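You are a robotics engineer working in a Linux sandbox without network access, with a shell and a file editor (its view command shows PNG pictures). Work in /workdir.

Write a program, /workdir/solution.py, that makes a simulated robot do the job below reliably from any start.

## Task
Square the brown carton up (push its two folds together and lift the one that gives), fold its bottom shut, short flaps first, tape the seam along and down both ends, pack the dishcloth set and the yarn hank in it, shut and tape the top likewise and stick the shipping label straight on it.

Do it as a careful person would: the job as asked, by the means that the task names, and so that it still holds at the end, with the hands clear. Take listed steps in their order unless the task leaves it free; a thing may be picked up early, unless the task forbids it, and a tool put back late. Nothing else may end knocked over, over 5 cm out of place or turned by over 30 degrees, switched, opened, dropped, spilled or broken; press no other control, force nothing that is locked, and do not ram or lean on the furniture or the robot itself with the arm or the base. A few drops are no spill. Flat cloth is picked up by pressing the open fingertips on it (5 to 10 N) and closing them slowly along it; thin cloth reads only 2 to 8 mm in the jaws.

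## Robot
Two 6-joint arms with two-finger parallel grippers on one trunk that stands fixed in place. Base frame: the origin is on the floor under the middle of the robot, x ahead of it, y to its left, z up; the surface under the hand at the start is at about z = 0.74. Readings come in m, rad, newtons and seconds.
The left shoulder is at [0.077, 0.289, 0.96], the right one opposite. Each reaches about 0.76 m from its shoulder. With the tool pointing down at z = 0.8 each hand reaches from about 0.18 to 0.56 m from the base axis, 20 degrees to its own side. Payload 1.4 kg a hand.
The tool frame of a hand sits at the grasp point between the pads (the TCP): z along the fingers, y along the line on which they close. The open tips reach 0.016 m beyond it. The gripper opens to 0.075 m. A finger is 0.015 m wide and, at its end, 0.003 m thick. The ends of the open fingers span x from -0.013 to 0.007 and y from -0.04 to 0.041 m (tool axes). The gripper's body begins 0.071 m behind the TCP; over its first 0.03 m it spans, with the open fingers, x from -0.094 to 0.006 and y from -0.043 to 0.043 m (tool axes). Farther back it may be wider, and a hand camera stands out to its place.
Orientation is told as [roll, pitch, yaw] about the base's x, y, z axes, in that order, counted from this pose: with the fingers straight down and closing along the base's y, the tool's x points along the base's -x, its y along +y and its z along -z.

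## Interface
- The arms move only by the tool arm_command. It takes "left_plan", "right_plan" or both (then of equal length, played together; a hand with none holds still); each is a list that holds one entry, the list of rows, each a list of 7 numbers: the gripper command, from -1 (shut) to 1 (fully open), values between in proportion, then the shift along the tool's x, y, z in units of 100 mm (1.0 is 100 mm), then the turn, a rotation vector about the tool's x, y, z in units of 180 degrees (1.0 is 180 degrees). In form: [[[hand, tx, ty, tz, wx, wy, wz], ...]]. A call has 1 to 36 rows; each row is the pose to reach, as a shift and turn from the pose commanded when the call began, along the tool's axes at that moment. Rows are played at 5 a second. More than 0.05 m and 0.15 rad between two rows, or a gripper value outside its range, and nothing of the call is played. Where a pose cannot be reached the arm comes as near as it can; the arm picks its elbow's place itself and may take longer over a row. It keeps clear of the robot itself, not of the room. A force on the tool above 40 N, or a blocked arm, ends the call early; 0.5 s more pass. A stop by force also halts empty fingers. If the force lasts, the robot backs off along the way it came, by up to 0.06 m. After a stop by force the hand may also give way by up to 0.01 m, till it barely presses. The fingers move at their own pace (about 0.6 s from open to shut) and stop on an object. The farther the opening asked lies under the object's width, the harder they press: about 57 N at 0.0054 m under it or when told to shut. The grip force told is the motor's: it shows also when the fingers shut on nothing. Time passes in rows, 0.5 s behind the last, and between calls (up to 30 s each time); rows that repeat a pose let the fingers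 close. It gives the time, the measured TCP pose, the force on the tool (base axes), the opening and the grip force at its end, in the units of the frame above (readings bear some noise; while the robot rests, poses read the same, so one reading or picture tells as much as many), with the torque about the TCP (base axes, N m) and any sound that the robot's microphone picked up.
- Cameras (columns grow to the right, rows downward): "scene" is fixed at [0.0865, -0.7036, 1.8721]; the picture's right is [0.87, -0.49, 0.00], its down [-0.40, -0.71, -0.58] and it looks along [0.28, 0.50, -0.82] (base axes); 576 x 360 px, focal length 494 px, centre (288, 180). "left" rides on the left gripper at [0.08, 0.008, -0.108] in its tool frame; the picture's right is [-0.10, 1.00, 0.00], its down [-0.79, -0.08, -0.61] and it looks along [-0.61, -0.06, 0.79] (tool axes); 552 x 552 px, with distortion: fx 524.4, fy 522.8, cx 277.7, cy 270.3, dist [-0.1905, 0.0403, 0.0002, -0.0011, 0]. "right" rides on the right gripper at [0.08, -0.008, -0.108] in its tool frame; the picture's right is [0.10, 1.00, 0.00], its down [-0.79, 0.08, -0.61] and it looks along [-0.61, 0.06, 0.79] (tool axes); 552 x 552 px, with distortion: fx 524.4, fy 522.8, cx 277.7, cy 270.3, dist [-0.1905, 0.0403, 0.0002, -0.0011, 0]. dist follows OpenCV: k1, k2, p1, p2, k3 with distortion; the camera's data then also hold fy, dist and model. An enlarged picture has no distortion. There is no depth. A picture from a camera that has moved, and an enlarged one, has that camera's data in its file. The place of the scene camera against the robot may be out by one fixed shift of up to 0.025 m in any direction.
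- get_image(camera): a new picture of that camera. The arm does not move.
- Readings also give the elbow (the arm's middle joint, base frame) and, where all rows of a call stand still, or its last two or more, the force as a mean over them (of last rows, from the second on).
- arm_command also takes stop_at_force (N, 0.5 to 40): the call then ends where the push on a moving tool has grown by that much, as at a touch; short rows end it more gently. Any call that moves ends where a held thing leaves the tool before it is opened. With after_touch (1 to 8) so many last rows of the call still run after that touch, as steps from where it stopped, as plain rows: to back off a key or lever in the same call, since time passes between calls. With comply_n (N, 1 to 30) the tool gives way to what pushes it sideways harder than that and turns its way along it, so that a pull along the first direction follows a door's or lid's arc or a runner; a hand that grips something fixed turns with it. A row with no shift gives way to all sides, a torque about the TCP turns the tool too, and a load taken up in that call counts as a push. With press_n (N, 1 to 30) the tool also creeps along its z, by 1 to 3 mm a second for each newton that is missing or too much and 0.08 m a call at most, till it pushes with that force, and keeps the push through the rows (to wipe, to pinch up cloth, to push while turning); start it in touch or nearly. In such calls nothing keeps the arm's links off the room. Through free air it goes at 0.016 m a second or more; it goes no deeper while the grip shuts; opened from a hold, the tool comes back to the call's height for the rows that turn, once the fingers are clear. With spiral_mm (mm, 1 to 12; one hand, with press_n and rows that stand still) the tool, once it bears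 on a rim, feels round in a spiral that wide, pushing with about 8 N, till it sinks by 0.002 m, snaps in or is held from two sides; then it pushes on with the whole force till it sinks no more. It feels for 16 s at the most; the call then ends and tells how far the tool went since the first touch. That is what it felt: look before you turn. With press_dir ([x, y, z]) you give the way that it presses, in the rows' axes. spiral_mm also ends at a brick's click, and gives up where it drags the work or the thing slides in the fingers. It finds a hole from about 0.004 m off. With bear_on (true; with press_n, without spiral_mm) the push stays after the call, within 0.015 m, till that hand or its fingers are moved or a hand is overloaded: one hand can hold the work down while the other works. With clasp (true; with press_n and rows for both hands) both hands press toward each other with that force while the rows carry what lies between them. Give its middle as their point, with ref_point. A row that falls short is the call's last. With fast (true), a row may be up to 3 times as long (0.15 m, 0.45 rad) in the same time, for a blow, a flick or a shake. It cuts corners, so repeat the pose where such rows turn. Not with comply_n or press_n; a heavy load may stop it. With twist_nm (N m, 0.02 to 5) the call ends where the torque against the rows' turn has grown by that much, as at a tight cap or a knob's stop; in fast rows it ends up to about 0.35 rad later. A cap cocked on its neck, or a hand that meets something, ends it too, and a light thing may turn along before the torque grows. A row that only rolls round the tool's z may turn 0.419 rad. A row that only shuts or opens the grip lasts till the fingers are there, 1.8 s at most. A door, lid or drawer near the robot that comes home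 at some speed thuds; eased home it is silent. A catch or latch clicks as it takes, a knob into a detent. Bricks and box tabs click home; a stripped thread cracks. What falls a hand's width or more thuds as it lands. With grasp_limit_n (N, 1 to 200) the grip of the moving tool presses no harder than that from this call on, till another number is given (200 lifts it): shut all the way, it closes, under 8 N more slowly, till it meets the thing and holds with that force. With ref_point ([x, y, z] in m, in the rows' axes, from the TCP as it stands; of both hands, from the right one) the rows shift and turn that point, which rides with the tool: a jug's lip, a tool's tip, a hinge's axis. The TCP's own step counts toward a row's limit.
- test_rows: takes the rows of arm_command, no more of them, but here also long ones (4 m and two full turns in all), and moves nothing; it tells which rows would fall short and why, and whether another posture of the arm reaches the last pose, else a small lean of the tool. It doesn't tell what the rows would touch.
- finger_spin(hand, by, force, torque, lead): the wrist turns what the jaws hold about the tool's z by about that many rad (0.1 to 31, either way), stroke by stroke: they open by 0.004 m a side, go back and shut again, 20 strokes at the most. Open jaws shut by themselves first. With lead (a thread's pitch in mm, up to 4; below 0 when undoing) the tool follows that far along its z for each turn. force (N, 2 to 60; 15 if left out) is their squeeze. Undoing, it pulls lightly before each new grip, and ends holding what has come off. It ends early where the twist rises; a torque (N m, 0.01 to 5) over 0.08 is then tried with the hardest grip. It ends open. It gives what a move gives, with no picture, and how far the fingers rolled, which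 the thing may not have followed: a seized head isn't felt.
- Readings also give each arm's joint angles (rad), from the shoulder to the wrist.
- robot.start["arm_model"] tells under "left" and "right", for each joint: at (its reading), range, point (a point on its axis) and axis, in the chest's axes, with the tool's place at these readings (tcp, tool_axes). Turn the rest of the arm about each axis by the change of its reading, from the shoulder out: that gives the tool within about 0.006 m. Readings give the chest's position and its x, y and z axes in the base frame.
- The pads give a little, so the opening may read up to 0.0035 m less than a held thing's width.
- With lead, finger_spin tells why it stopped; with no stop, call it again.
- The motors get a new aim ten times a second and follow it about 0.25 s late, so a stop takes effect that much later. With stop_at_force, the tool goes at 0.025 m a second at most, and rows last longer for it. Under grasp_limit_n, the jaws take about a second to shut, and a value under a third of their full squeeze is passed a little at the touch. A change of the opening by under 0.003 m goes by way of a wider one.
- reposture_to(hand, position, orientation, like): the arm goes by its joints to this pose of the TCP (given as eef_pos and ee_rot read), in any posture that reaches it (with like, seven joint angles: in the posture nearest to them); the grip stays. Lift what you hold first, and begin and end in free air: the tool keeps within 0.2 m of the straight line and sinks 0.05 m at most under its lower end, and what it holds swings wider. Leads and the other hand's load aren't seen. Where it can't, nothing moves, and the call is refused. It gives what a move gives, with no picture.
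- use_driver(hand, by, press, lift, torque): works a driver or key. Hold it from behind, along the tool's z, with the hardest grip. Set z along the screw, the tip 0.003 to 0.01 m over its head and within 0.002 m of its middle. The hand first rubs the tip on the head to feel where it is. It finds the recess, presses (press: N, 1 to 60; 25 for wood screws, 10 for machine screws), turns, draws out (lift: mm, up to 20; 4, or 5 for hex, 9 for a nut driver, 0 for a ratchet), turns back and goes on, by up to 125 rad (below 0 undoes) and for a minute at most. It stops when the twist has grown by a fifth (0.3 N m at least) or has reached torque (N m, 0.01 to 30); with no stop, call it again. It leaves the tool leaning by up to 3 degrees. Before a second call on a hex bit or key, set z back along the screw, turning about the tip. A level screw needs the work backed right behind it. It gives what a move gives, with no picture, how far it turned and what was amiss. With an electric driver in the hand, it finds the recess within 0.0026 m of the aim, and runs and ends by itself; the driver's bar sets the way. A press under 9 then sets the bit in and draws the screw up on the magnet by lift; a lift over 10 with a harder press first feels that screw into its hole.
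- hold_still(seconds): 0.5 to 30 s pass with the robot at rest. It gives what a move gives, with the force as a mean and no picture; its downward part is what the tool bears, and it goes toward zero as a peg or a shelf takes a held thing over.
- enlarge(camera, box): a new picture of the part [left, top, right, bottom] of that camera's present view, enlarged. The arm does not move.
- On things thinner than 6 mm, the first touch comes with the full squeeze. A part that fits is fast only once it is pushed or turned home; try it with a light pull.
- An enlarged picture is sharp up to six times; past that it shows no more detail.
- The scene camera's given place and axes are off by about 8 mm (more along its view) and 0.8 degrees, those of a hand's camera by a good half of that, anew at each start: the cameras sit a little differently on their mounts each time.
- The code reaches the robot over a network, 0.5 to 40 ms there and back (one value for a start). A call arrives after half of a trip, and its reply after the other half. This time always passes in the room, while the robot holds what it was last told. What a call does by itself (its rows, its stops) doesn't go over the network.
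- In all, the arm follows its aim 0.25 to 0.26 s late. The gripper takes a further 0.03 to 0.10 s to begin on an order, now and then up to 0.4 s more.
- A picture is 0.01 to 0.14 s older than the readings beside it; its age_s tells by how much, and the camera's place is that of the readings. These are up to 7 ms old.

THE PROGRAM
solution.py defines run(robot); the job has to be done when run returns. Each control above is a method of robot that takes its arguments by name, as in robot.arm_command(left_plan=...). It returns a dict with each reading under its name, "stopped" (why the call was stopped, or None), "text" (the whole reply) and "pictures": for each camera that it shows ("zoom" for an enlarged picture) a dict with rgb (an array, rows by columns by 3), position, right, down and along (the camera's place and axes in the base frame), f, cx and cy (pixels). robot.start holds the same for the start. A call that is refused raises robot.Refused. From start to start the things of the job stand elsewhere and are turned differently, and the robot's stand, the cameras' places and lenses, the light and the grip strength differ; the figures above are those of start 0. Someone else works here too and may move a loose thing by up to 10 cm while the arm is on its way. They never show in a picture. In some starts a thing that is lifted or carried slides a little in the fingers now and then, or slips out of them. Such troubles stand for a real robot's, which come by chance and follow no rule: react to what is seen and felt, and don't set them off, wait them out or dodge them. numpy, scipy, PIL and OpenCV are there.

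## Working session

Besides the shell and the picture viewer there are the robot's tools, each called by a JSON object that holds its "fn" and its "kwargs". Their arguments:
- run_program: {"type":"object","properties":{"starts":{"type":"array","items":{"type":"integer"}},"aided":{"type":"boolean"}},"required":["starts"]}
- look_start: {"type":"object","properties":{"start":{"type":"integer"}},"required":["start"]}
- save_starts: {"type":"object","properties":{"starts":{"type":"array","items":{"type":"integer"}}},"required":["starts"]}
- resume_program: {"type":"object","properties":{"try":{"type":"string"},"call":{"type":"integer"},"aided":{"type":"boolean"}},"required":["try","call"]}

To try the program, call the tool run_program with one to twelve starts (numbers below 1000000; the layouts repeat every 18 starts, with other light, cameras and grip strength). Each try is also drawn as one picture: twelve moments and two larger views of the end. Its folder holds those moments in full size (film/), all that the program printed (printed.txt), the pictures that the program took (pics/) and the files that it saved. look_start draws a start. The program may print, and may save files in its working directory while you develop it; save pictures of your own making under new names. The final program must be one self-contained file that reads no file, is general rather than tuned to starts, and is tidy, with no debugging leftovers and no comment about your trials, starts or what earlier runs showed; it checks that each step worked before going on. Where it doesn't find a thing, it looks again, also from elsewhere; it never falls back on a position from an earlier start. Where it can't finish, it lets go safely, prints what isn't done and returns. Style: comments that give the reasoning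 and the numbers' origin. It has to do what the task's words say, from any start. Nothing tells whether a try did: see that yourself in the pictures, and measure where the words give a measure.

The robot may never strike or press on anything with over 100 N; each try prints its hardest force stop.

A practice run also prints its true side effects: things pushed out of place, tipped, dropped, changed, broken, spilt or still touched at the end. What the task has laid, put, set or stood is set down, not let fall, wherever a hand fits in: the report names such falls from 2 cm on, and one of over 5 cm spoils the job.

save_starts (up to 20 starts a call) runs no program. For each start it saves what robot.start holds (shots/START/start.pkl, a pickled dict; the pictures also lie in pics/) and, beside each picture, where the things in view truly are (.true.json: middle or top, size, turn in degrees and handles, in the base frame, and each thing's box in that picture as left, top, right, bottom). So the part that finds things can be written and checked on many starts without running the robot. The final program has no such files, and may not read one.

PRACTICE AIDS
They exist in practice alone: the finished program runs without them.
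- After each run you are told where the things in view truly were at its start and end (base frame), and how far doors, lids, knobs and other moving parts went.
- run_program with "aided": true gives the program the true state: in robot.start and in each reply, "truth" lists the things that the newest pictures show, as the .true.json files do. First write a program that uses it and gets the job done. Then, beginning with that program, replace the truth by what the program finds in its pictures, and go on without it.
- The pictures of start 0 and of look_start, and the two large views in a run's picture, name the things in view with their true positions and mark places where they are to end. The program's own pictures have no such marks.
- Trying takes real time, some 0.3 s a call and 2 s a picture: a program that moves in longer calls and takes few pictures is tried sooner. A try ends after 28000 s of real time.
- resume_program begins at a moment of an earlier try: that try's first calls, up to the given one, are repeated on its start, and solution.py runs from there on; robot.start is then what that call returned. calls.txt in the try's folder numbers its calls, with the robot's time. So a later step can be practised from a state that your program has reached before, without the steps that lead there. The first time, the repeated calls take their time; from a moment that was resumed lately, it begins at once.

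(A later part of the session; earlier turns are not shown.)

```bash
cd /workdir && cat src/9_job.py
```

```text
# ------------------------------------------------------------------- the job

TRIES = 6  # for each step


def lack(distance, wanted):
    return max(wanted - distance, 0)


def near(frame, goal):
    return apart(frame, goal) < 0.02 and abs(yaw_of(inverse(goal) @ frame)) < 6


def facing(x, y):
    """A place for the carton, turned so that it spares both wrists alike."""
    return on_table(x, y, 75 * y)


class Job:
    def __init__(self, robot):
        self.arms = arms = Arms(robot)
        self.bench = bench = Bench(robot, arms)
        self.handling = Handling(arms, bench)
        self.carton = Carton(arms, bench)
        self.taping = Taping(arms, bench, self.handling)
        self.labelling = Labelling(arms, bench, self.handling)
        self.spot = self.open_spot = self.flat_spot = None
        self.needed = []  # the room that the carton and the left hand need
        self.wall_angle = 0

    def steps(self):
        def shutting(face, height):
            return [(f"folding the {face}'s short flaps", partial(self.fold_short_flaps, height)),
                    (f"folding the {face}'s long flaps", partial(self.fold_long_flaps, height)),
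                    (f"taping the {face}", partial(self.tape, height)),
                    ("putting the gun back", self.taping.return_gun),
                    (f"checking the {face}'s tape", partial(self.check_tape, height))]

        square = partial(tube, 90)
        bottom_up, top_up = partial(standing, BOTTOM_UP), partial(standing, TOP_UP)
        taped = partial(bottom_up, 90, 90, 90)
        return [
            ("finding the things", self.plan),
            ("squaring the carton up", self.square_up),
            ("turning it bottom up", partial(self.tumble, square, HINGE, bottom_up, TUBE)),
            *shutting("bottom", BOTTOM_UP),
            ("laying it on its side", partial(self.tumble, taped, TUBE, lying_shut, HINGE)),
            ("turning it top up", partial(self.tumble, lying_shut, HINGE, top_up, TOP_UP / 2)),
            ("packing the dishcloth set", partial(self.pack, CLOTHS, -1)),
            ("packing the yarn hank", partial(self.pack, YARN, 1)),
            *shutting("top", TOP_UP),
            ("laying the label on", self.lay_label),
            ("pressing the label on", self.press_label)]

    def attempt(self, step):
        """Do a step. Each one begins with a look, so after a setback the hands
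        only have to let go before it is done again."""
        for count in range(TRIES):
            try:
                if count:
                    self.let_go()
                return step()
            except Setback as setback:
                print("Setback:", setback)
                dbg('SETBACK', where_of(setback), setback, true())  # dev
        raise Setback("too many setbacks")

    def let_go(self):
        """Take the hands off the work and lay down what they hold."""
        for hand in (RIGHT, LEFT):
            self.arms.back_off(hand)
        self.handling.find_what_slipped()
        if self.arms.load[RIGHT].name == GUN:
            self.taping.put_gun_back()
        if self.arms.load[LEFT].name:
            self.handling.set_down(self.needed)

    def _air(self, points, names=(GUN, LABEL, "leaflet")):
        return min(block.distance(points).min()
                   for name in names for block in self.arms.room[name])

    def _choose_spot(self):
        """Where the carton is to be shut and taped: as near as the table, the
        gun, the feeder and the leaflet allow to (0.42, -0.02), where both
        arms have the most to spare in their joints."""
        def cost(spot):
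            point = spot[:3, 3]
            x, y, _ = point
            crowding = (lack(self._air(point, [GUN]), 0.16) + lack(self._air(point, [LABEL]), 0.2)
                        + lack(self._air(point, ["leaflet"]), 0.18) + lack(x, 0.42) / 2
                        + lack(x - self.bench.near_edge, 0.115))
            return 5 * crowding + np.hypot(x - 0.42, y + 0.02)
        spots = [facing(x, y) for x, y in product(
            np.arange(0.40, 0.52, 0.01), np.arange(-0.12, 0.13, 0.01))]
        self.spot = min(spots, key=cost)
        # To reach into it from above, the left arm needs it a little nearer.
        self.open_spot = facing(max(self.spot[0, 3] - 0.02, 0.395), max(self.spot[1, 3], 0.05))

    def _choose_flat_spot(self):
        """Where the flat carton is to be opened: near the spot, with room for
        the right hand beside it."""
        outline = corners(np.r_[-TUBE:TUBE:7j], np.r_[FOLD:END:7j], (0,))

        def cost(frame):
            hand = self.carton.at_right_fold(frame, 10, 0, 0.02)
            gap = self.arms.gaps(RIGHT, joints_of(RIGHT, hand)[0], 0,
                                 (FLAT, CLOTHS, YARN, "table", "arm")).min()
            crowding = (lack(self._air(apply(frame, outline)), 0.025) + lack(gap, 0.02)
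                        + lack(frame[0, 3] - self.bench.near_edge, 0.1))
            return 8 * crowding + apart(frame, at(y=0.08) @ self.spot)
        self.flat_spot = min((on_table(x, y) for x, y in product(
            np.arange(0.34, 0.53, 0.015), np.arange(-0.05, 0.25, 0.015))), key=cost)

    def plan(self):
        self.bench.survey()
        self._choose_spot()
        self._choose_flat_spot()
        dbg('spots', xy(self.spot), xy(self.open_spot), xy(self.flat_spot))  # dev

    def make_room(self, flat_spot):
        """Move the items out of the way of the carton and the left hand."""
        self.needed = [Block(self.spot, (-0.14, -0.14, 0), (0.14, 0.14, 0.1)),
                       Block(self.open_spot, (-TUBE, -END, 0), (TUBE, 0.16, 0.1)),
                       Block(flat_spot, (-TUBE, FOLD, 0), (TUBE, 0.19, 0.1)),
                       Block(flat_spot, (-0.02, 0, 0), (0.1, 0.28, 0.1))]
        for name in (CLOTHS, YARN, CLOTHS):  # the first may have waited for the second's place
            points = self.arms.room[name][0].points(7)
            if min(block.distance(points).min() for block in self.needed) < 0.005:
                self.handling.take_item(name, ANY_GRASP)
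                self.handling.set_down(self.needed)

    def square_up(self):
        for _ in range(12):
            if self.wall_angle > 20:
                _, self.wall_angle = self.bench.see_carton(self.wall_angle, tube=tube)
            if 78 < self.wall_angle < 102:
                self.bench.note_carton(self.bench.carton, tube(90))
                self.make_room(self.bench.carton)  # it may have slid toward an item
                return
            if self.wall_angle > 20:
                self.make_room(self.bench.carton)
                self.wall_angle = self.carton.fold_over(self.wall_angle)
                continue
            self.make_room(self.flat_spot)
            self.bench.locate(FLAT)
            if near(self.bench.carton, self.flat_spot):
                self.make_room(self.bench.carton)
                self.wall_angle = 30  # it may give, even if the push ends early
                self.wall_angle = self.carton.push_folds_together()
            else:
                self.carton.slide(self.flat_spot)
        raise Setback("the carton did not stay square")

    def tumble(self, before, height, after, new_height):
        """Turn the carton head over heels, from one shape to another."""
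        for _ in range(3):
            if "after" in self.bench.see_carton(before=before, after=after):
                return
            self.carton.carry(self.open_spot, height, new_height)
            self.bench.note_carton(self.open_spot, after())
        raise Setback("the carton did not turn over")

    def bring(self, goal, height, **shapes):
        """Carry the standing carton to a frame, unless it is there; returns
        which of some shapes it has."""
        for _ in range(4):
            name, = self.bench.see_carton(**shapes)
            if near(self.bench.carton, goal):
                return name
            self.carton.carry(goal, height - 0.04)
            self.bench.note_carton(goal, self.bench.shape)
        raise Setback("the carton did not get to its place")

    def fold_short_flaps(self, height):
        shapes = {"upright": partial(standing, height), "folded": partial(standing, height, 68)}
        self.bring(self.open_spot, height, **shapes)
        self.carton.fold_short_flaps(height)
        self.check_folded(shapes)

    def fold_long_flaps(self, height):
        shapes = {"upright": partial(standing, height, 68),
                  "begun": partial(standing, height, 85, 0, 40),
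                  "folded": partial(standing, height, 87, 52, 52)}
        begun = self.bring(self.open_spot, height, **shapes) != "upright"
        self.carton.fold_long_flaps(height, begun)
        self.check_folded(shapes)

    def check_folded(self, shapes):
        self.bench.note_carton(self.bench.carton, shapes["folded"]())
        if "folded" not in self.bench.see_carton(**shapes):
            raise Setback("the flaps did not stay folded")

    def tape(self, height):
        self.bring(self.spot @ rz(TAPING_YAW), height)
        top = self.bench.carton @ at(z=height)
        self.taping.hold_shut(top)
        self.taping.take_gun()
        self.taping.lay(top)
        self.bench.note_carton(self.bench.carton, standing(height, 90, 90, 90))

    def check_tape(self, height):
        self.bring(self.spot, height)
        if not all(self.taping.covered(self.bench.carton @ at(z=height), hand) for hand in SIDE):
            self.tape(height)
            self.taping.return_gun()
            raise Setback("the tape had a gap, and another strip has been laid")

    def pack(self, name, side):
        self.bring(self.open_spot, TOP_UP)
        if name in self.arms.room:
            if not self.handling.within_reach(name, UPRIGHT_GRASP):
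                self.handling.take_item(name, ANY_GRASP)
                self.handling.set_down([])
            self.handling.pack(name, side)
        if not self.handling.packed(side):
            self.bench.locate(name)
            raise Setback(f"the {name} does not lie in the carton")

    def lay_label(self):
        self.bring(self.labelling.plan(self.spot), TOP_UP)
        if self.arms.load[RIGHT].name != LABEL:
            self.labelling.take()
        self.labelling.lay()

    def press_label(self):
        self.labelling.press_on()
        self.bench.see_carton()
        if not self.labelling.straight():
            raise Setback("the label does not lie flat and straight")


def run(robot):
    job = Job(robot)
    steps = job.steps()
    try:
        while steps:
            job.attempt(steps[0][1])
            del steps[0]
        print("The carton is packed, taped and labelled.")
    except (Setback, robot.Refused):
        print("Not done:", "; ".join(what for what, _ in steps))
        with suppress(Setback, robot.Refused):
            job.let_go()
            for hand in SIDE:
                job.arms.park(hand, lambda bulk: 0)
```

```bash
cd /workdir && rm -f v/a.png && P=runs/090_start126/pics && python3 mont.py v/a.png 3 480 $P/166_zoom.png $P/182_zoom.png $P/186_zoom.png $P/199_zoom.png $P/222_zoom.png $P/227_zoom.png; cat src/7_carton.py | sed -n 1,200p
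```

```text
# ------------------------------------------------- shaping and moving the carton

def along(frame, x=0.0, y=0.0, z=0.0):
    """A force given in a frame's axes."""
    return frame[:3, :3] @ (x, y, z)


# Fingers are set down this far beside a fold. The left ones stay there, since
# they chatter when they slide; the right ones push the carton against them.
BESIDE = 0.014


class Carton:
    """Squares the carton up, turns it, and folds its flaps."""

    def __init__(self, arms, bench):
        self.arms, self.bench = arms, bench
        self.deeper = 0.0  # how far under the table the fingers aim beside the folds

    # ---- while it is flat

    def slide(self, goal):
        """Slide the flat carton toward a frame under both hands' fingertips,
        whose pads hold better on it than it does on the table."""
        arms, middle = self.arms, at(y=-BROAD / 2)
        start = self.bench.carton @ middle
        turn = wrap(yaw_of(goal) - yaw_of(start))
        share = 1 / np.ceil(abs(turn) / 60 + 1e-6)  # more would cross the arms
        end = blend(start, goal @ middle, share)

        def spot(hand, ahead, aside):
            return apply(rz(-yaw_of(start) - share * turn / 2), (ahead, aside * SIDE[hand], 0.012))

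        def poses(hand, ahead, aside, lean):
            places = [apply(blend(start, end, s), spot(hand, ahead, aside))
                      for s in np.linspace(0, 1, 6)]
            return np.array([tips_at(*place, heading=bearing(hand, places[3]), lean=lean)
                             for place in places])

        def drag(hand):
            """Pressed with 3 N, the carton takes 2 N a hand to slide."""
            ways = np.gradient(paths[hand][:, :3, 3], axis=0)
            return 2 * ways / (length(ways)[:, None] + 0.0005) + (0, 0, -3)

        paths = {}
        for hand in SIDE:
            options = [option for option in product((0, 0.03, 0.06), (0.1, 0.13), range(0, 41, 5))
                       if abs(spot(hand, *option[:2])[0]) < TUBE - 0.02]
            paths[hand] = poses(hand, *arms.choose(
                hand, options, partial(poses, hand), 0, (FLAT, "table", "arm"),
                lambda ahead, aside, lean: 6 * (ahead - aside) + abs(lean - 15) / 100))
            arms.travel(hand, raised(paths[hand][0], 0.05), 0)
        arms.move(each(lambda hand: paths[hand][0]), each(lambda hand: (0, 0, -3)), speed=0.06)
        arms.move(paths, each(drag), speed=0.05, dwell=0.4)
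        arms.move(push=each(lambda hand: 0.0))
        arms.move(each(lambda hand: raised(paths[hand][-1], 0.07)))
        self.bench.note(FLAT, end @ inverse(middle))

    @staticmethod
    def at_left_fold(frame, heading, roll, back=0.0, height=0.002):
        """The shut left fingers, laid so far over that only their very end
        meets the fold. It then bears on the lower layer, as it must: pushed
        on the upper one, the carton is only pressed flatter."""
        return frame @ tips_at(0, LONG / 2 + 0.002 + back, height, heading=heading, roll=-roll)

    @staticmethod
    def at_right_fold(frame, lean, angle, back=0.0, rise=0.0):
        """The shut right fingers, upright beside the fold that gives."""
        _, y, z = apply(at(y=-LONG / 2) @ rx(-angle), (0, -BROAD, 0))
        return frame @ tips_at(0, y - 0.004 - back, max(z - 0.005, 0.002) + rise, lean=lean)

    @staticmethod
    def astride_right_fold(frame, lean, angle, back=0.0, rise=0.0):
        """The right fingers, 0.05 m open, one on either side of that fold."""
        _, y, z = apply(at(y=-LONG / 2) @ rx(-angle), (0, -BROAD, 0))
        return (frame @ tips_at(0, y - 0.005 - back, z - 0.018 + rise, lean=lean, roll=30)
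                @ at(y=0.025))

    def _stop_left_fold(self, frame):
        """Bring the left fingers over the left fold; returns their poses."""
        def poses(*option):
            return [self.at_left_fold(frame, *option, back) for back in (0, 0.01)]
        option = self.arms.choose(LEFT, product((0, 15, -15), (50,)), poses, 0,
                                  (FLAT, "table", "arm"), lambda heading, _: abs(heading) / 100)
        left = partial(self.at_left_fold, frame, *option)
        self.arms.travel(LEFT, left(0, 0.06), 0)
        return left

    def push_folds_together(self):
        """Squeeze the flat carton between its folds and lift the right one."""
        arms, frame = self.arms, self.bench.carton @ at(0, BESIDE, -self.deeper)
        left = self._stop_left_fold(frame)
        lean, = arms.choose(
            RIGHT, product(range(0, 41, 5)),
            lambda lean: [self.at_right_fold(frame, lean, a, 2 * BESIDE) for a in (0, 30, 75)],
            0, (FLAT, "table"), lambda lean: lean / 100)
        right = partial(self.at_right_fold, frame, lean)
        arms.travel(RIGHT, right(0, 2 * BESIDE, 0.06), 0)
        self.bench.confirm_carton()
        arms.move({LEFT: left(), RIGHT: right(0, 2 * BESIDE)},
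                  each(lambda hand: (0, 0, -1.5)), speed=0.05)
        dbg('table', arms.tips(LEFT, frame), arms.tips(RIGHT, frame))  # dev
        if any(arms.tips(hand, frame)[2] > 0.009 + self.deeper for hand in SIDE):
            raise Setback("the fingers did not get down beside the folds")

        def squeeze(angle, force, speed=0.04, dwell=0.0):
            diagonal = apply(rx(-angle), (0, BROAD, 0)) + (0, LONG, 0)
            _, y, z = force * diagonal / length(diagonal)
            arms.move({LEFT: left(), RIGHT: right(angle)},
                      {LEFT: along(frame, 0, -y, -1.5), RIGHT: along(frame, 0, y, z)},
                      speed=speed, dwell=dwell)
            dbg('sq', angle, force, arms.tips(LEFT, frame), arms.tips(RIGHT, frame), arms.reply['left_force'][1], arms.reply['right_force'][1], true().split('wall')[1][:4])  # dev

        arms.move({RIGHT: right(0)}, {RIGHT: (0, 0, -0.5)}, speed=0.025)
        squeeze(2, 6)
        if length(arms.tips(LEFT) - arms.tips(RIGHT)) < LONG + BROAD - 0.015:
            self.deeper = min(self.deeper + 0.004, 0.012)
            raise Setback("a finger rode over its fold")
        squeeze(8, 14, 0.02)
        # The creases give at about 20 N. Lifted first, the fold keeps the push
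        # that is stored in the arms from flinging it open. The peak is kept
        # short, since an arm that stands still under it counts as blocked.
        squeeze(20, 20)
        squeeze(24, 25.5)
        # The creases' torque stays about the same while the lever grows.
        for angle, force in ((31, 14), (40, 9), (55, 6), (75, 4)):
            squeeze(angle, force)
        squeeze(75, 3, dwell=3)
        arms.move({LEFT: left(), RIGHT: [right(a) for a in (60, 45, 30)]}, speed=0.06)
        arms.move({LEFT: [left(0.02, 0.005), left(0.03, 0.06)],
                   RIGHT: [right(30, 0.025), right(30, 0.03, 0.08)]}, speed=0.08)
        return self._sprung_back(45)

    def fold_over(self, angle):
        """Board springs back by about a third, so the end walls are pushed as
        far past square as they go (135 degrees), and held till they have set."""
        arms, frame = self.arms, self.bench.carton @ at(0, BESIDE, -self.deeper)
        left = self._stop_left_fold(frame)
        lean, = arms.choose(
            RIGHT, product(range(0, 41, 5)),
            lambda lean: [self.astride_right_fold(frame, lean, a, rise=0.02)
                          for a in (angle, 90, 120, 145)],
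            0.05, (FLAT, "table", "arm"), lambda lean: lean / 50)
        right = partial(self.astride_right_fold, frame, lean)
        arms.travel(RIGHT, right(angle, 2 * BESIDE, 0.06), 0.05)
        self.bench.confirm_carton()
        arms.move({LEFT: left(), RIGHT: right(angle, 2 * BESIDE, 0.01)}, {LEFT: (0, 0, -1.5)},
                  speed=0.05)
        arms.move({RIGHT: [right(angle, BESIDE + 0.005), right(angle)]}, speed=0.04)
        arms.move({RIGHT: [right(a) for a in np.linspace(angle, 92, 5)]},
                  {LEFT: along(frame, 0, -3, -1), RIGHT: along(frame, 0, 3, -1)}, speed=0.05)
        arms.move({RIGHT: [right(100), right(110)]}, {RIGHT: along(frame, 0, 3, -6)}, speed=0.05)
        # From here the push goes down into the table, and the left hand is in
        # the wall's way.
        arms.move({LEFT: [left(0.03, 0.01), left(0.11, 0.06)]})
        arms.move({RIGHT: [right(a) for a in (120, 130, 140)]}, {RIGHT: (0, 0, -5)},
                  speed=0.05, dwell=7)
        dbg('140', true())  # dev
        arms.move({RIGHT: [right(a, 0, 0.005) for a in np.linspace(130, 86, 5)]}, speed=0.06)
        arms.move({RIGHT: [right(86, 0.012, 0.02), right(86, 0.03, 0.06)]}, speed=0.08)
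        return self._sprung_back(88)

    def _sprung_back(self, angle):
        self.bench.note_carton(self.bench.carton @ at(y=BESIDE), tube(angle))
        return angle

    # ---- once it is square

    def carry(self, goal, height, new_height=None):
        """Clamp the carton between its end walls, at a height, and set it down
        at a frame. With a new height, which the clamped points are to end at,
        it also goes a quarter turn head over heels, away from the robot."""
        arms, start = self.arms, self.bench.carton
        tumble = 0 if new_height is None else 90
        lift = 0.02 if tumble else 0.01
        shares = np.linspace(0, 1, 10)

        def clamp(hand, slant, lean, camera, share, back=0.0, rise=0.0):
            angle = np.radians(share * tumble)
            # This keeps the edge that it rolls over at the table's level.
            z = height * np.cos(angle) + (new_height or 0) * np.sin(angle)
            middle = blend(start, goal, share) @ at(z=z + rise) @ ry(share * tumble)
            return middle @ from_end(hand, 0, END + back, 0, slant, lean, camera)

        def samples(hand, *option):
            stages = [(0, 0.025), (1, 0.025)] + [(share, 0, lift) for share in shares[::3]]
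            return [clamp(hand, *option, *stage) for stage in stages]

        hold, (block,) = {}, arms.room.pop(FLAT)
        for hand in SIDE:
            options = [option for option in product(
                range(15, 66, 5), np.arange(-30, 61, 6) + tumble / 2, (1, -1))
                if block.gap(place_balls(clamp(hand, *option, 0), PALM_BALLS)) > 0.015]
            hold[hand] = partial(clamp, hand, *arms.choose(
                hand, options, partial(samples, hand), 0.06, ("arm",),
                lambda slant, lean, _: abs(slant - 50) / 200 + abs(lean - tumble / 2) / 400))
        arms.room[FLAT] = [block]
        for hand in SIDE:
            arms.travel(hand, hold[hand](0, 0.025, 0.005), 0.06)
        self.bench.confirm_carton()
```

View /workdir/v/a.png

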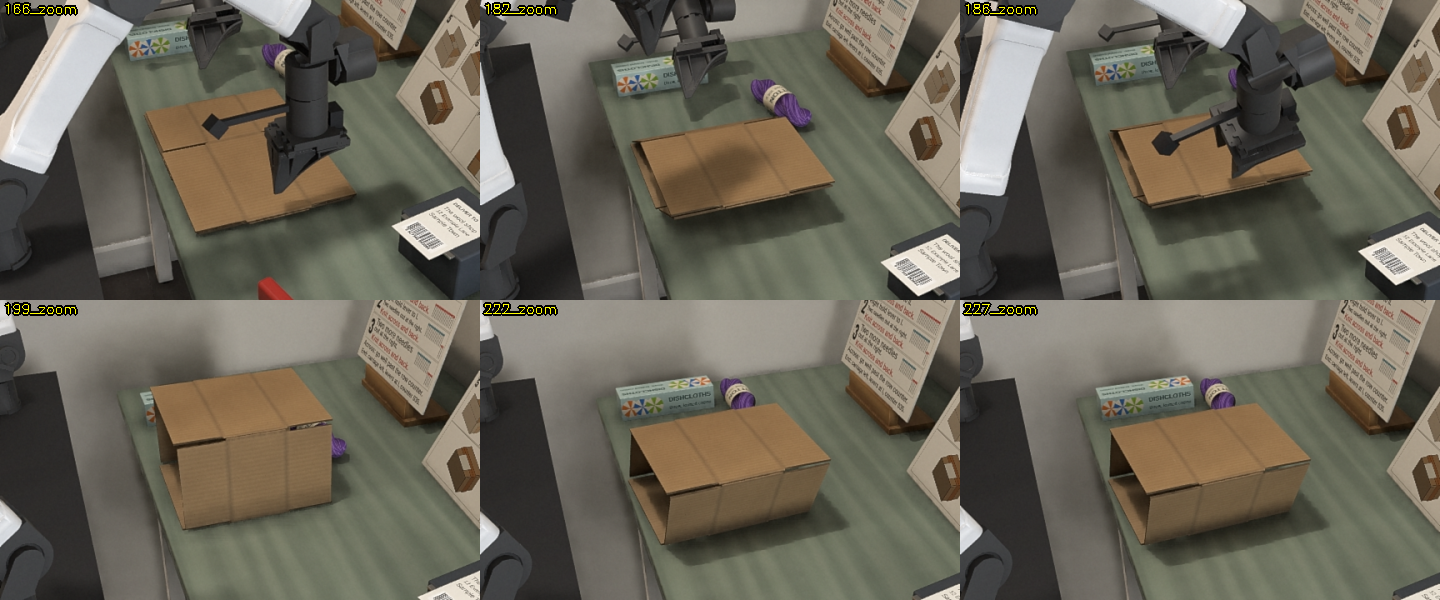

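```bash
cd /workdir && grep -n "" runs/090_start126/calls.txt | sed -n 150,200p | cut -c1-170; cat src/5_bench.py | sed -n '/def see_carton/,/def confirm_carton/p'; sed -n '/def confirm_carton/,/^    def [a-z_]*(/p' src/5_bench.py
```

```text
150:150 257.5 s arm_command
151:151 259.5 s arm_command
152:152 263.2 s arm_command
153:153 266.2 s arm_command
154:154 268.3 s arm_command
155:155 270.9 s arm_command
156:156 270.9 s enlarge
157:157 271.8 s arm_command
158:158 274.9 s arm_command
159:159 274.9 s enlarge
160:160 276.7 s arm_command
161:161 278.2 s arm_command
162:162 283.3 s arm_command
163:163 285.0 s arm_command
164:164 286.7 s arm_command
165:165 294.4 s arm_command
166:166 296.5 s arm_command
167:167 300.1 s arm_command
168:168 301.6 s arm_command
169:169 305.2 s arm_command
170:170 308.4 s arm_command
171:171 308.4 s enlarge
172:172 311.0 s arm_command
173:173 311.0 s get_image
174:174 313.9 s arm_command
175:175 317.6 s arm_command
176:176 319.1 s arm_command
177:177 321.1 s arm_command
178:178 322.9 s arm_command
179:179 324.2 s arm_command
180:180 325.3 s arm_command
181:181 335.0 s arm_command
182:182 335.0 s get_image
183:183 337.6 s arm_command
184:184 341.1 s arm_command
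185:185 342.6 s arm_command
186:186 349.3 s arm_command
187:187 351.0 s arm_command
188:188 352.5 s arm_command
189:189 353.6 s arm_command
190:190 358.4 s arm_command
191:191 358.5 s enlarge
192:192 360.1 s arm_command
193:193 361.6 s arm_command
194:194 362.7 s arm_command
195:195 364.4 s arm_command
196:196 364.5 s enlarge
197:197 366.4 s arm_command
198:198 367.1 s arm_command
199:199 368.2 s arm_command
200:200 368.9 s arm_command
    def see_carton(self, *angles, **shapes):
        """Measure where the carton is, in the shape that was last noted or in
        the best of some others; returns that shape's name and its angles."""
        shapes = shapes or {"noted": self.shape.copy}
        overlap, frame, name, bent = self._fit_carton(self.carton_view(), shapes, angles)
        if overlap < 0.8:
            raise Setback("the carton does not look as it should")
        self.note_carton(frame, shapes[name](*bent))
        return name, *bent

    def confirm_carton(self):
    def confirm_carton(self):
        """Look past the hands, which are about to touch the carton, whether it
        has been moved while they were on their way."""
        view = self.carton_view(hands=())
        overlap = view.overlap(self.carton, self.shape, view.colour("board"))
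        dbg('confirm %.2f' % overlap, 'seen %.2f' % view.judge(self.carton, self.shape, view.open)[0])  # dev
        if overlap < 0.88 and view.judge(self.carton, self.shape, view.open)[0] > 0.45:
            better, frame, *_ = self._fit_carton(view, {"noted": self.shape.copy})
            # What the hands hide can mislead: a place where a clear look has
            # not found the carton since is not believed a second time.
            news = min(apart(frame, self.carton), apart(frame, self.suspected)) > 0.012
            if news and better > max(overlap + 0.06, 0.85):
                self.suspected = frame
                raise Setback("the carton has been moved")

    def survey(self):
```

```bash
cd /workdir && cat src/8_tape.py | sed -n 1,215p
```

```text
# --------------------------------------------------------------- tape and label

def gun_way(skew=0, roll=0):
    """Down to the handle next to the roll, where the gun's weight has the least
    lever, and tilted so that the wrist stays above the robot's beam while taping.
    A wrist that cannot turn far enough takes it askew, and a hand that is close
    to the beam leans away from that; the jaws then set the gun straight."""
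    line = at(0.038, 0, 0.029 + 0.0004 * abs(roll)) @ rx(roll)  # leaning lowers one fingertip
    return [line @ tool_at(0, 0, z - 0.008, spin=180 + skew) @ ry(13) for z in (HOVER, 0)]


GUN_HOLD, GUN_MIDDLE = gun_way()[-1], at(0.094, 0.017)
GUN_GRASP = Grasp([(abs(skew) / 12 + abs(roll) / 30, gun_way(skew, roll))
                   for skew, roll in product(range(0, -25, -4), range(-20, 6, 5))],
                  0.05, (0.017, 0.029), FULL_GRIP)
GUN_LOAD = Load(
    GUN, place_balls(inverse(GUN_HOLD), [
        (-0.048, 0, 0.029, 0.017), (-0.015, 0, 0.029, 0.017), (*ROLL, ROLL_RADIUS),
        (0.2, -0.02, 0.029, 0.03), (*ROLLER[:2], 0.012, 0.014), (*ROLLER[:2], 0.046, 0.014)]),
    4.5, *apply(inverse(GUN_HOLD), [(0.096, 0.015, 0.025), ROLLER]))
TAPING_YAW = 56  # with the seam along the robot's y, the arms would cross
DOWN_THE_END = 0.058  # the leaflet shows the tape half way down the end walls
ON_WALL = END + ROLLER_RADIUS


class Taping:
    """Runs the gun from the right end wall over the seam to the left one,
    while the left hand holds first the flaps and then the carton."""

    def __init__(self, arms, bench, handling):
        self.arms, self.bench, self.handling = arms, bench, handling
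        self.home, self.borrowed, self.regripped = at(), False, False  # the gun's

    def gun_at_home(self):
        off = inverse(self.home @ GUN_MIDDLE) @ self.bench.place[GUN] @ GUN_MIDDLE
        return apart(off, at()) < 0.04 and abs(yaw_of(off)) < 28

    def take_gun(self):
        """Taken from the side, the gun may sit crooked. It is then laid down
        a little clearer of the beam and taken again."""
        arms = self.arms
        for last in (False, True):
            hold = self.handling.take(GUN, GUN_GRASP)
            if not (self.borrowed or self.gun_at_home()):
                self.home = self.bench.place[GUN]
            arms.load[RIGHT], self.borrowed = GUN_LOAD, True
            inhand(RIGHT, GUN, GUN_HOLD)  # dev
            arms.move({RIGHT: raised(arms.aim[RIGHT], HOVER)}, speed=0.06)
            if last or abs(hold[1, 2]) < 0.2:
                break
            self.put_gun_back()

    def put_gun_back(self):
        """Lay it where it was, as nearly as the wrist turns and the beam allows."""
        def poses(skew, ahead):
            frame = at(ahead) @ self.home @ GUN_MIDDLE @ rz(skew) @ inverse(GUN_MIDDLE)
            return [raised(frame @ GUN_HOLD, z) for z in (HOVER, 0)]

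        arms, options = self.arms, product(range(0, -23, -2), (0, 0.014, 0.028))
        above, down = poses(*arms.choose(RIGHT, options, poses, GUN_GRASP.opening, ("table",),
                                         lambda skew, ahead: abs(skew) / 12 + 20 * ahead))
        arms.travel(RIGHT, above)
        inhand(RIGHT, GUN, GUN_HOLD)  # dev
        arms.move({RIGHT: down}, {RIGHT: (0, 0, -2)}, speed=0.05)
        self.handling.release(RIGHT, GUN_GRASP.opening)
        self.bench.note(GUN, down @ inverse(GUN_HOLD))
        arms.move({RIGHT: above})

    def return_gun(self):
        for _ in range(3):
            if self.arms.load[RIGHT].name == GUN:
                self.put_gun_back()
            self.handling.line_up(GUN, GUN_GRASP)
            if self.gun_at_home():
                self.borrowed = False
                return
            self.take_gun()
        raise Setback("the gun does not lie where it was")

    @staticmethod
    def rolling(top, y, z, tilt=0):
        """The hand's pose with the roller at a place and the gun hanging above
        it, its handle tilted ahead."""
        return top @ at(0, y, z) @ rx(-tilt) @ rz(180) @ ry(90) @ inverse(at(*ROLLER)) @ GUN_HOLD

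    @staticmethod
    def on_seam(top, rise=0.0):
        return top @ from_end(LEFT, 0, 0.07, rise, 38, camera=-1)

    @staticmethod
    def beside_seam(top, rise=0.0):
        return top @ from_end(LEFT, 0.056, 0.02, rise, 20, -25, camera=-1)

    def hold_shut(self, top):
        """Press both long flaps down. The fingers close as the points under
        them near each other, and end just outside the tape's width."""
        arms = self.arms
        arms.travel(LEFT, self.on_seam(top, 0.08), WIDE)
        self.bench.confirm_carton()
        for rise, force, opening in ((0.035, 2, WIDE), (0.015, 12, 0.064), (0, 16, 0.054)):
            arms.move({LEFT: self.on_seam(top, rise)}, {LEFT: (0, 0, -force)},
                      {LEFT: opening}, speed=0.04)
            dbg('hold', arms.tips(LEFT, top), true())  # dev
        if abs(arms.tips(LEFT, top)[2]) > 0.016:
            raise Setback("the flaps did not lie flat")

    def off_seam(self, top):
        """How far the roller is beside the seam, since the tape only takes within
        0.012 m of it. The left camera looks along the seam at the hanging gun."""
        def profile(image, ys, zs):
            points = apply(top, corners(xs, ys, zs)).reshape(len(xs), -1, 3)
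            return view.sample(image, points).mean(1)

        self.arms.travel(RIGHT, self.rolling(top, -ON_WALL - 0.03, 0.03))
        view, xs = self.bench.look(LEFT), np.arange(-50, 51) / 1000
        light = profile(view.light, np.r_[-0.08:-0.02:10j], (0,))
        orange = profile(view.red + view.yellow, (-ON_WALL - 0.02,), np.r_[0.025:0.05:6j])
        dark = (np.median(light) - light) * (abs(xs) < 0.015)
        seam = xs[dark.argmax()] if dark.max() > 0.15 else 0  # a first strip may cover it
        orange = np.convolve(orange, np.ones(49) / 49, "valid")  # over the tape's 48 mm
        roller = xs[24 + orange.argmax()]
        dbg('seam', seam, roller, np.median(light) - light[30:71].min()); snap('gun', view, (top, [corners((seam,), (-END, END), (0,)), corners((roller - TAPE, roller + TAPE), (-ON_WALL - 0.02,), (.025, .05))]))  # dev
        # Over 15 mm off, the gun hangs crooked enough to be worth one new grip.
        if orange.max() < 0.7 or abs(roller - seam) > (0.025 if self.regripped else 0.015):
            self.regripped = True
            raise Setback("the gun has turned in the fingers")
        self.regripped = False
        return roller - seam

    def lay(self, top):
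        arms, radius = self.arms, ROLLER_RADIUS
        track = top @ at(-self.off_seam(top) - 0.002)  # pressed on, it creeps away a little

        def roll(*stops, dwell=0.0):
            """Each stop is y, z, the tilt, and the push along y and z. The left
            hand pushes against it, so that the carton stands still."""
            arms.move({RIGHT: [self.rolling(track, *stop[:3]) for stop in stops]},
                      {RIGHT: [along(top, 0, *stop[3:]) for stop in stops],
                       LEFT: [along(top, 0, -0.6 * stop[3], -15) for stop in stops]},
                      speed=0.035, dwell=dwell)
            dbg('roll', stops[-1][1:], apply(inverse(top) @ arms.pose(RIGHT), GUN_LOAD.contact), top[:3, :3].T @ arms.reply['right_force'], arms.tips(LEFT, top))  # dev
            if apart(arms.pose(RIGHT), arms.aim[RIGHT]) > 0.028:
                raise Setback("the roller did not meet the carton where it should")

        arms.move({RIGHT: self.rolling(track, -ON_WALL - 0.02, -DOWN_THE_END)})
        roll((-ON_WALL, -DOWN_THE_END, 0, 0, 0), (-ON_WALL, -DOWN_THE_END, 0, 6, 0), dwell=0.6)
        # The push is stored in the soft arm, so it has to be gone before an edge.
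        roll((-ON_WALL, -0.016, 0, 6, 0), (-ON_WALL, -0.008, 0, 0, 0),
             (-ON_WALL, radius + 0.007, 0, 0, 0), (-END + 0.01, radius + 0.005, 0, 0, 0))
        roll((-END + 0.01, radius, 0, 0, -7), (-0.04, radius, 0, 2, -7))
        arms.move(push={LEFT: 0.0})
        arms.move({LEFT: [self.on_seam(top, 0.03), self.beside_seam(top, 0.03)]}, jaws={LEFT: 0})
        arms.move({LEFT: self.beside_seam(top)}, {LEFT: (0, 0, -15)}, speed=0.05)
        roll((0.02, radius, 15, 1, -7), (END - 0.035, radius, 54, 0, -7))
        roll((END - 0.008, radius, 54, 0, -6), (END, radius, 54, 0, -2),
             (ON_WALL, 0, 54, 0, 0), (ON_WALL, -0.02, 54, -2, 0))
        roll((ON_WALL, -0.02, 54, -8, 0), (ON_WALL, -DOWN_THE_END, 47, -8, -1))
        # Tilted back to 40 degrees or less, the gun sets its blade on the tape.
        arms.heard = ""
        for tilt in (30, 22):
            roll((ON_WALL + 0.004, -DOWN_THE_END, tilt, -6, 0))
            if "snap" in arms.heard:
                break
        roll((ON_WALL + 0.004, -DOWN_THE_END, 35, 0, 0), (ON_WALL + 0.02, -0.055, 38, 0, 0))
        arms.move(push={LEFT: 0.0})
        arms.move({RIGHT: [self.rolling(top @ at(x), *stop) for x, *stop in (  # round the left arm
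            (-0.02, ON_WALL + 0.025, -0.05, 40), (-0.045, ON_WALL + 0.025, 0.02, 38),
            (-0.05, ON_WALL, 0.07, 25))]}, speed=0.08)
        arms.move({LEFT: self.beside_seam(top, 0.06)})

    @staticmethod
    def _tape_edges(view, top, ys, zs):
        """How plainly the colour changes at both edges of a strip as wide as
        the tape, on a stretch of the carton. Edges still show where gleam or
        shade takes the tape's orange away."""
        xs, step = np.arange(-46, 47) / 1000, np.r_[[1] * 7, 0, 0, [-1] * 7] / 7
        points = apply(top, corners(xs, ys, zs)).reshape(len(xs), -1, 3)
        change = np.hypot(*[np.convolve(view.sample(tone, points).mean(1), step, "valid")
                            for tone in (view.red, view.yellow)])
        return np.minimum(change[48:], change[:-48]).max()

    def covered(self, top, hand):
        """Whether a hand's camera sees tape down its end wall and all along its
        half of the seam, from one place or else from a second."""
        side, span = SIDE[hand], np.linspace(0, 0.02, 20)
        stretches = [((side * END,), -0.015 - span)] + [
            (side * (0.021 * count + span), (0,)) for count in range(5)]
        for place in ((0.02, 0.15, 0.05, 25, 15), (0.01, 0.15, 0.075, 15, 10)):
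            self.arms.travel(hand, top @ from_end(hand, *place, camera=-1), WIDE)
            view = self.bench.look(hand)
            dbg('tape', hand, np.array([self._tape_edges(view, top, *s) for s in stretches])); snap('tape', view, (top, [corners((-.046, .046), *s) for s in stretches]))  # dev
            # Bare board gives up to 0.02, tape in deep shade 0.05.
            stretches = [s for s in stretches if self._tape_edges(view, top, *s) < 0.03]
            if not stretches:
                return True
        return False


def label_hold(spin, lean=62):
    """One finger over and one under the edge that stands out of the feeder."""
    return tool_at(-LABEL_LONG + 0.001, 0, 0.002, lean=lean, spin=spin)


def label_way(spin):
    return [at(x, 0, LABEL_HIGH + z) @ label_hold(spin)
            for x, z in ((-0.035, 0.06), (-0.03, 0), (0, 0))]


LABEL_SHEET = corners((-LABEL_LONG, LABEL_LONG), (-LABEL_BROAD, LABEL_BROAD), (0,))
# For either way round that the hand may hold the label, the carton's turn at
# which the wrist can lay it lengthwise.
LABELLING_YAW = {-90: 0, 90: -27}
```

```bash
cd /workdir && cat runs/090_start128/printed.txt | head -20; ls runs/090_start128/pics | grep png | tr '\n' ' '; echo; wc -l runs/090_start128/calls.txt; ls runs/090_start128 runs/090_start128/film; cat src/2_arms.py | sed -n '/^class Arms/,$p' | head -190
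```

```text
Setback: stopped in row 2 (right hand): the arm was blocked; the commanded pose is now the measured one
Setback: the roller did not meet the carton where it should
Setback: the roller did not meet the carton where it should
Setback: stopped in row 4 (right hand): the held thing left the tool; the commanded pose is now the measured one
Setback: the roller did not meet the carton where it should
Setback: the gun has turned in the fingers
Setback: the roller did not meet the carton where it should
Not done: taping the bottom; putting the gun back; checking the bottom's tape; laying it on its side; turning it top up; packing the dishcloth set; packing the yarn hank; folding the top's short flaps; folding the top's long flaps; taping the top; putting the gun back; checking the top's tape; laying the label on; pressing the label on
000_left.png 000_right.png 000_scene.png 001_zoom.png 007_left.png 010_scene.png 012_scene.png 014_zoom.png 015_zoom.png 016_zoom.png 017_zoom.png 021_left.png 025_left.png 028_left.png 032_left.png 036_left.png 040_left.png 044_left.png 048_left.png 052_left.png 056_left.png 071_right.png 075_right.png 078_right.png 082_right.png 085_right.png 089_right.png 092_right.png 096_right.png 100_right.png 103_right.png 114_zoom.png 115_zoom.png 116_zoom.png 117_zoom.png 118_zoom.png 121_zoom.png 123_zoom.png 125_zoom.png 126_zoom.png 129_left.png 132_scene.png 134_scene.png 136_left.png 147_left.png 156_zoom.png 165_zoom.png 176_zoom.png 179_zoom.png 193_zoom.png 194_zoom.png 199_zoom.png 216_zoom.png 220_zoom.png 233_zoom.png 235_left.png 245_left.png 255_left.png 264_zoom.png 269_zoom.png 276_zoom.png 277_zoom.png 281_zoom.png 287_zoom.png 288_zoom.png 292_zoom.png 315_zoom.png 316_zoom.png 322_zoom.png 330_zoom.png 332_zoom.png 339_right.png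 344_left.png 369_zoom.png 371_zoom.png 376_right.png 381_left.png 418_zoom.png 420_zoom.png 422_zoom.png 425_zoom.png 430_right.png 440_right.png 449_right.png 454_left.png 484_zoom.png 488_zoom.png 496_zoom.png 498_zoom.png 504_right.png 509_left.png 520_zoom.png 525_zoom.png 533_zoom.png 535_zoom.png 541_right.png 547_left.png 
524 runs/090_start128/calls.txt
runs/090_start128:
calls.txt
film
film.png
pics
printed.txt
solution.py

runs/090_start128/film:
00_0s.png
01_43s.png
02_79s.png
03_132s.png
04_198s.png
05_265s.png
06_376s.png
07_523s.png
08_747s.png
09_880s.png
10_1030s.png
11_1203s.png
class Arms:
    """Moves the arms. They are soft, so a push is had by commanding each
    joint as far beyond its aim as the torque for that push deflects it."""

    def __init__(self, robot):
        self.robot, self.reply = robot, robot.start
        self.zero = {hand: np.zeros(6) for hand in SIDE}  # joints at reading 0
        self.shift = dict.fromkeys(SIDE, at())  # of the mounts, from the model's
        self.sense = {hand: np.zeros(6) for hand in SIDE}  # their last way
        self.torque = {hand: np.zeros(6) for hand in SIDE}
        self.push = {hand: np.zeros(3) for hand in SIDE}
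        self.aim, self.sent = each(self.pose), each(self.reading)
        self.home = each(self.joints)
        self.unsure = set(SIDE)  # hands whose commanded pose is only guessed
        self.idle = set(SIDE)  # hands that may be sent out of the other's way
        self.jaws = {hand: WIDE for hand in SIDE}
        self.load = {hand: Load() for hand in SIDE}
        self.heard = ""
        self.chance = np.random.default_rng(0)
        # The obstacles by name. The robot's own are its mast and the arms' mounts.
        self.room = {
            "table": [Block(at(), (-1, -2, 0), (2, 2, TABLE))],
            "robot": [Block(at(), (-0.3, -0.08, 0), (0.0, 0.08, 2))]
            + [Block(at(*mount(hand)), (-0.05, -0.05, -0.1), (0.05, 0.05, 0.0))
               for hand in SIDE]}

    # ---- readings

    def reading(self, hand):
        roll, pitch, yaw = np.degrees(self.reply[hand + "_ee_rot"])
        return (at(*self.reply[hand + "_eef_pos"])
                @ rz(yaw) @ ry(pitch) @ rx(roll) @ DOWN)

    def unread(self, hand, joints):
        """How far the joints truly are beyond their readings."""
        sag = np.r_[0, SAG * np.sin(np.cumsum(joints[1:4])), 0, 0]
        return (self.zero[hand] + sag - FLEX * self.torque[hand]
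                - PLAY * self.sense[hand])

    def corrected(self, hand, reading):
        joints = joints_of(hand, reading)[0]
        return self.shift[hand] @ tool_of(hand, joints + self.unread(hand, joints))

    def pose(self, hand):
        return self.corrected(hand, self.reading(hand))

    def solve(self, hand, poses):
        """As joints_of, for the arm as it has been calibrated."""
        return joints_of(hand, inverse(self.shift[hand]) @ poses, self.zero[hand])

    def nearest(self, hand, pose):
        """A pose within the joints' ranges. Where need be, it keeps the fingers'
        place and gives up some of their direction."""
        low = LOWEST + np.maximum(self.zero[hand], 0) + 0.02
        high = HIGHEST + np.minimum(self.zero[hand], 0) - 0.02
        for _ in range(8):
            joints, spare = self.solve(hand, pose)
            if spare > 0.015:
                break
            near = tool_of(hand, np.clip(joints, low, high))
            pose = at(*(pose - near)[:3, 3]) @ near
        return pose

    def adjust(self, hand, zero, shift):
        joints = self.solve(hand, self.aim[hand])[0]
        self.zero[hand] = self.zero[hand] + zero
        self.shift[hand] = self.shift[hand] @ shift
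        self.aim[hand] = self.shift[hand] @ tool_of(hand, joints + zero)

    def tips(self, hand, frame=at()):
        """Where the fingers' ends are, in a frame."""
        return apply(inverse(frame) @ self.pose(hand), TIP)

    def opening(self, hand):
        return self.reply[hand + "_gripper_width"]

    def joints(self, hand):
        return joints_of(hand, self.aim[hand])[0]

    # ---- straight moves

    def move(self, paths=None, push=None, jaws=None, speed=0.12, dwell=0.0):
        """Take hands along poses (as many for one as for the other) while
        their pushes change to the given ones. A hand that moves and is given
        no push ends with none."""
        paths, push, jaws = dict(paths or {}), dict(push or {}), jaws or {}
        self.jaws.update(jaws)
        for hand in {*push, *jaws} - set(paths):
            paths[hand] = self.aim[hand]
            push.setdefault(hand, self.push[hand])
        self.idle -= set(paths)
        count = max(np.size(path) // 16 for path in paths.values())
        stops = {hand: zip(np.broadcast_to(path, (count, 4, 4)).copy(),
                           np.zeros((count, 3)) + push.get(hand, 0.0))
                 for hand, path in paths.items()}
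        rows = [{hand: (self.aim[hand], self.push[hand]) for hand in paths}]
        for _ in range(count):
            goal = {hand: next(stops[hand]) for hand in paths}
            rows += self._subdivide(rows[-1], goal, speed)
        rows += rows[-1:] * round(dwell * ROWS_PER_SECOND)
        commands = [{hand: self._command(hand, *row[hand]) for hand in paths}
                    for row in rows[1:]]
        self._run(commands)

    def _run(self, commands, jolts=1, cuts=6):
        """Play commands. A call also ends at a row that the robot cuts short to
        keep clear of itself, and when a chattering fingertip trips the force
        limit for an instant; a few times, the rest is played all the same."""
        rows = [{hand: self.sent[hand] for hand in commands[0]}]
        for goal in commands:
            last = rows[-1]
            steps = 1 + int(max(
                max(apart(last[h], goal[h]) / ROW_SHIFT,
                    length(turn_between(last[h], goal[h])) / ROW_TURN) for h in goal))
            rows += [{h: blend(last[h], goal[h], (i + 1) / steps) for h in goal}
                     for i in range(steps)]
        played = self._play(rows[1:1 + ROWS_PER_CALL])
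        stopped, rest = self.reply["stopped"], rows[1 + played:]
        # A stop also takes the push from a hand that was holding the work.
        holding = any(self.push[hand].any() for hand in SIDE if hand not in rows[0])
        if stopped and jolts and "force" in stopped and not holding:
            self._run(rows[played:], jolts - 1, cuts)
        elif stopped or rest and not cuts:
            for hand in SIDE if stopped else rows[0]:
                self.aim[hand], self.push[hand] = self.pose(hand), np.zeros(3)
            raise Setback(stopped or "the robot is in its own way")
        elif rest:
            self._run(rest, jolts, cuts - (played < ROWS_PER_CALL))

    def lower(self, hand, depth):
        """Go down, by a depth at most, till something holds the hand up."""
        for _ in range(round(depth / 0.008)):
            before = self.pose(hand)[2, 3]
            self.move({hand: at(z=-0.008) @ self.aim[hand]})
            if self.pose(hand)[2, 3] > max(self.aim[hand][2, 3] + 0.005, before - 0.003):
                return True
        return False

    def back_off(self, hand):
        """Stop pushing, let go of what is only pinched, and draw back."""
        empty = not self.load[hand].name
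        self.move(push={hand: 0.0}, dwell=0.4,
                  jaws={hand: max(self.jaws[hand], 0.015)} if empty else None)
        way = [at(z=0.3 * back) @ self.aim[hand] @ at(z=-back) for back in np.r_[0:0.06:7j]]
        clear = self.gaps(hand, joints_of(hand, way)[0]).min(1) >= min(
            self.gaps(hand, self.joints(hand)).min(), 0.01)
        farthest = np.flatnonzero(clear & (self.solve(hand, way)[1] > 0)).max(initial=0)
        self.move({hand: way[farthest]}, speed=0.05)

    def shut(self, hand, force):
        """Shut a hand on something, pressing no harder than a force."""
        self.jaws[hand] = 0
        self._play([{hand: self.sent[hand]}] * 7, grasp_limit_n=force)

    @staticmethod
    def _subdivide(start, goal, speed):
        """Rows that keep to the speed, to 0.12 rad and to 3 N a row."""
        ends = {hand: start[hand] + goal[hand] for hand in goal}
        steps = 1 + int(max(
            max(apart(a, b) * ROWS_PER_SECOND / speed,
                length(turn_between(a, b)) / 0.12, length(g - f) / 3)
            for a, f, b, g in ends.values()))
        return [{hand: (blend(a, b, share), f + share * (g - f))
                 for hand, (a, f, b, g) in ends.items()}
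                for share in np.arange(1, steps + 1) / steps]

    def _command(self, hand, pose, push):
        """The pose to command so that the hand gets to `pose` and pushes."""
        pose = self.nearest(hand, pose)
        (before, joints), load = self.solve(hand, [self.aim[hand], pose])[0], self.load[hand]
        moved = (joints - before) / TRAIL
        self.sense[hand] = np.clip(self.sense[hand] + 1.5 * moved, -1, 1)
        self.aim[hand], self.push[hand] = pose, push
        self.torque[hand] = (torques(hand, joints, load.contact, push)
                             + torques(hand, joints, load.middle, (0, 0, load.weight)))
        joints = (joints - self.unread(hand, joints) + TRAIL * self.sense[hand]
                  + self.torque[hand] / STIFFNESS)
        return tool_of(hand, np.clip(joints, LOWEST + 0.003, HIGHEST - 0.003))

    def _play(self, commands, **options):
        """One call of arm_command; returns the number of rows that it began."""
        plans = {}
        for hand in commands[0]:
            start, grip = self.sent[hand], 2 * self.jaws[hand] / WIDE - 1
            plans[hand + "_plan"] = [[
                np.r_[grip, 10 * (inverse(start) @ row[hand])[:3, 3],
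                      turn_between(start, row[hand]) / np.pi].tolist()
                for row in commands]]
        self.reply = self.robot.arm_command(**plans, **options)
        self.heard += str(self.reply.get("heard", ""))
```

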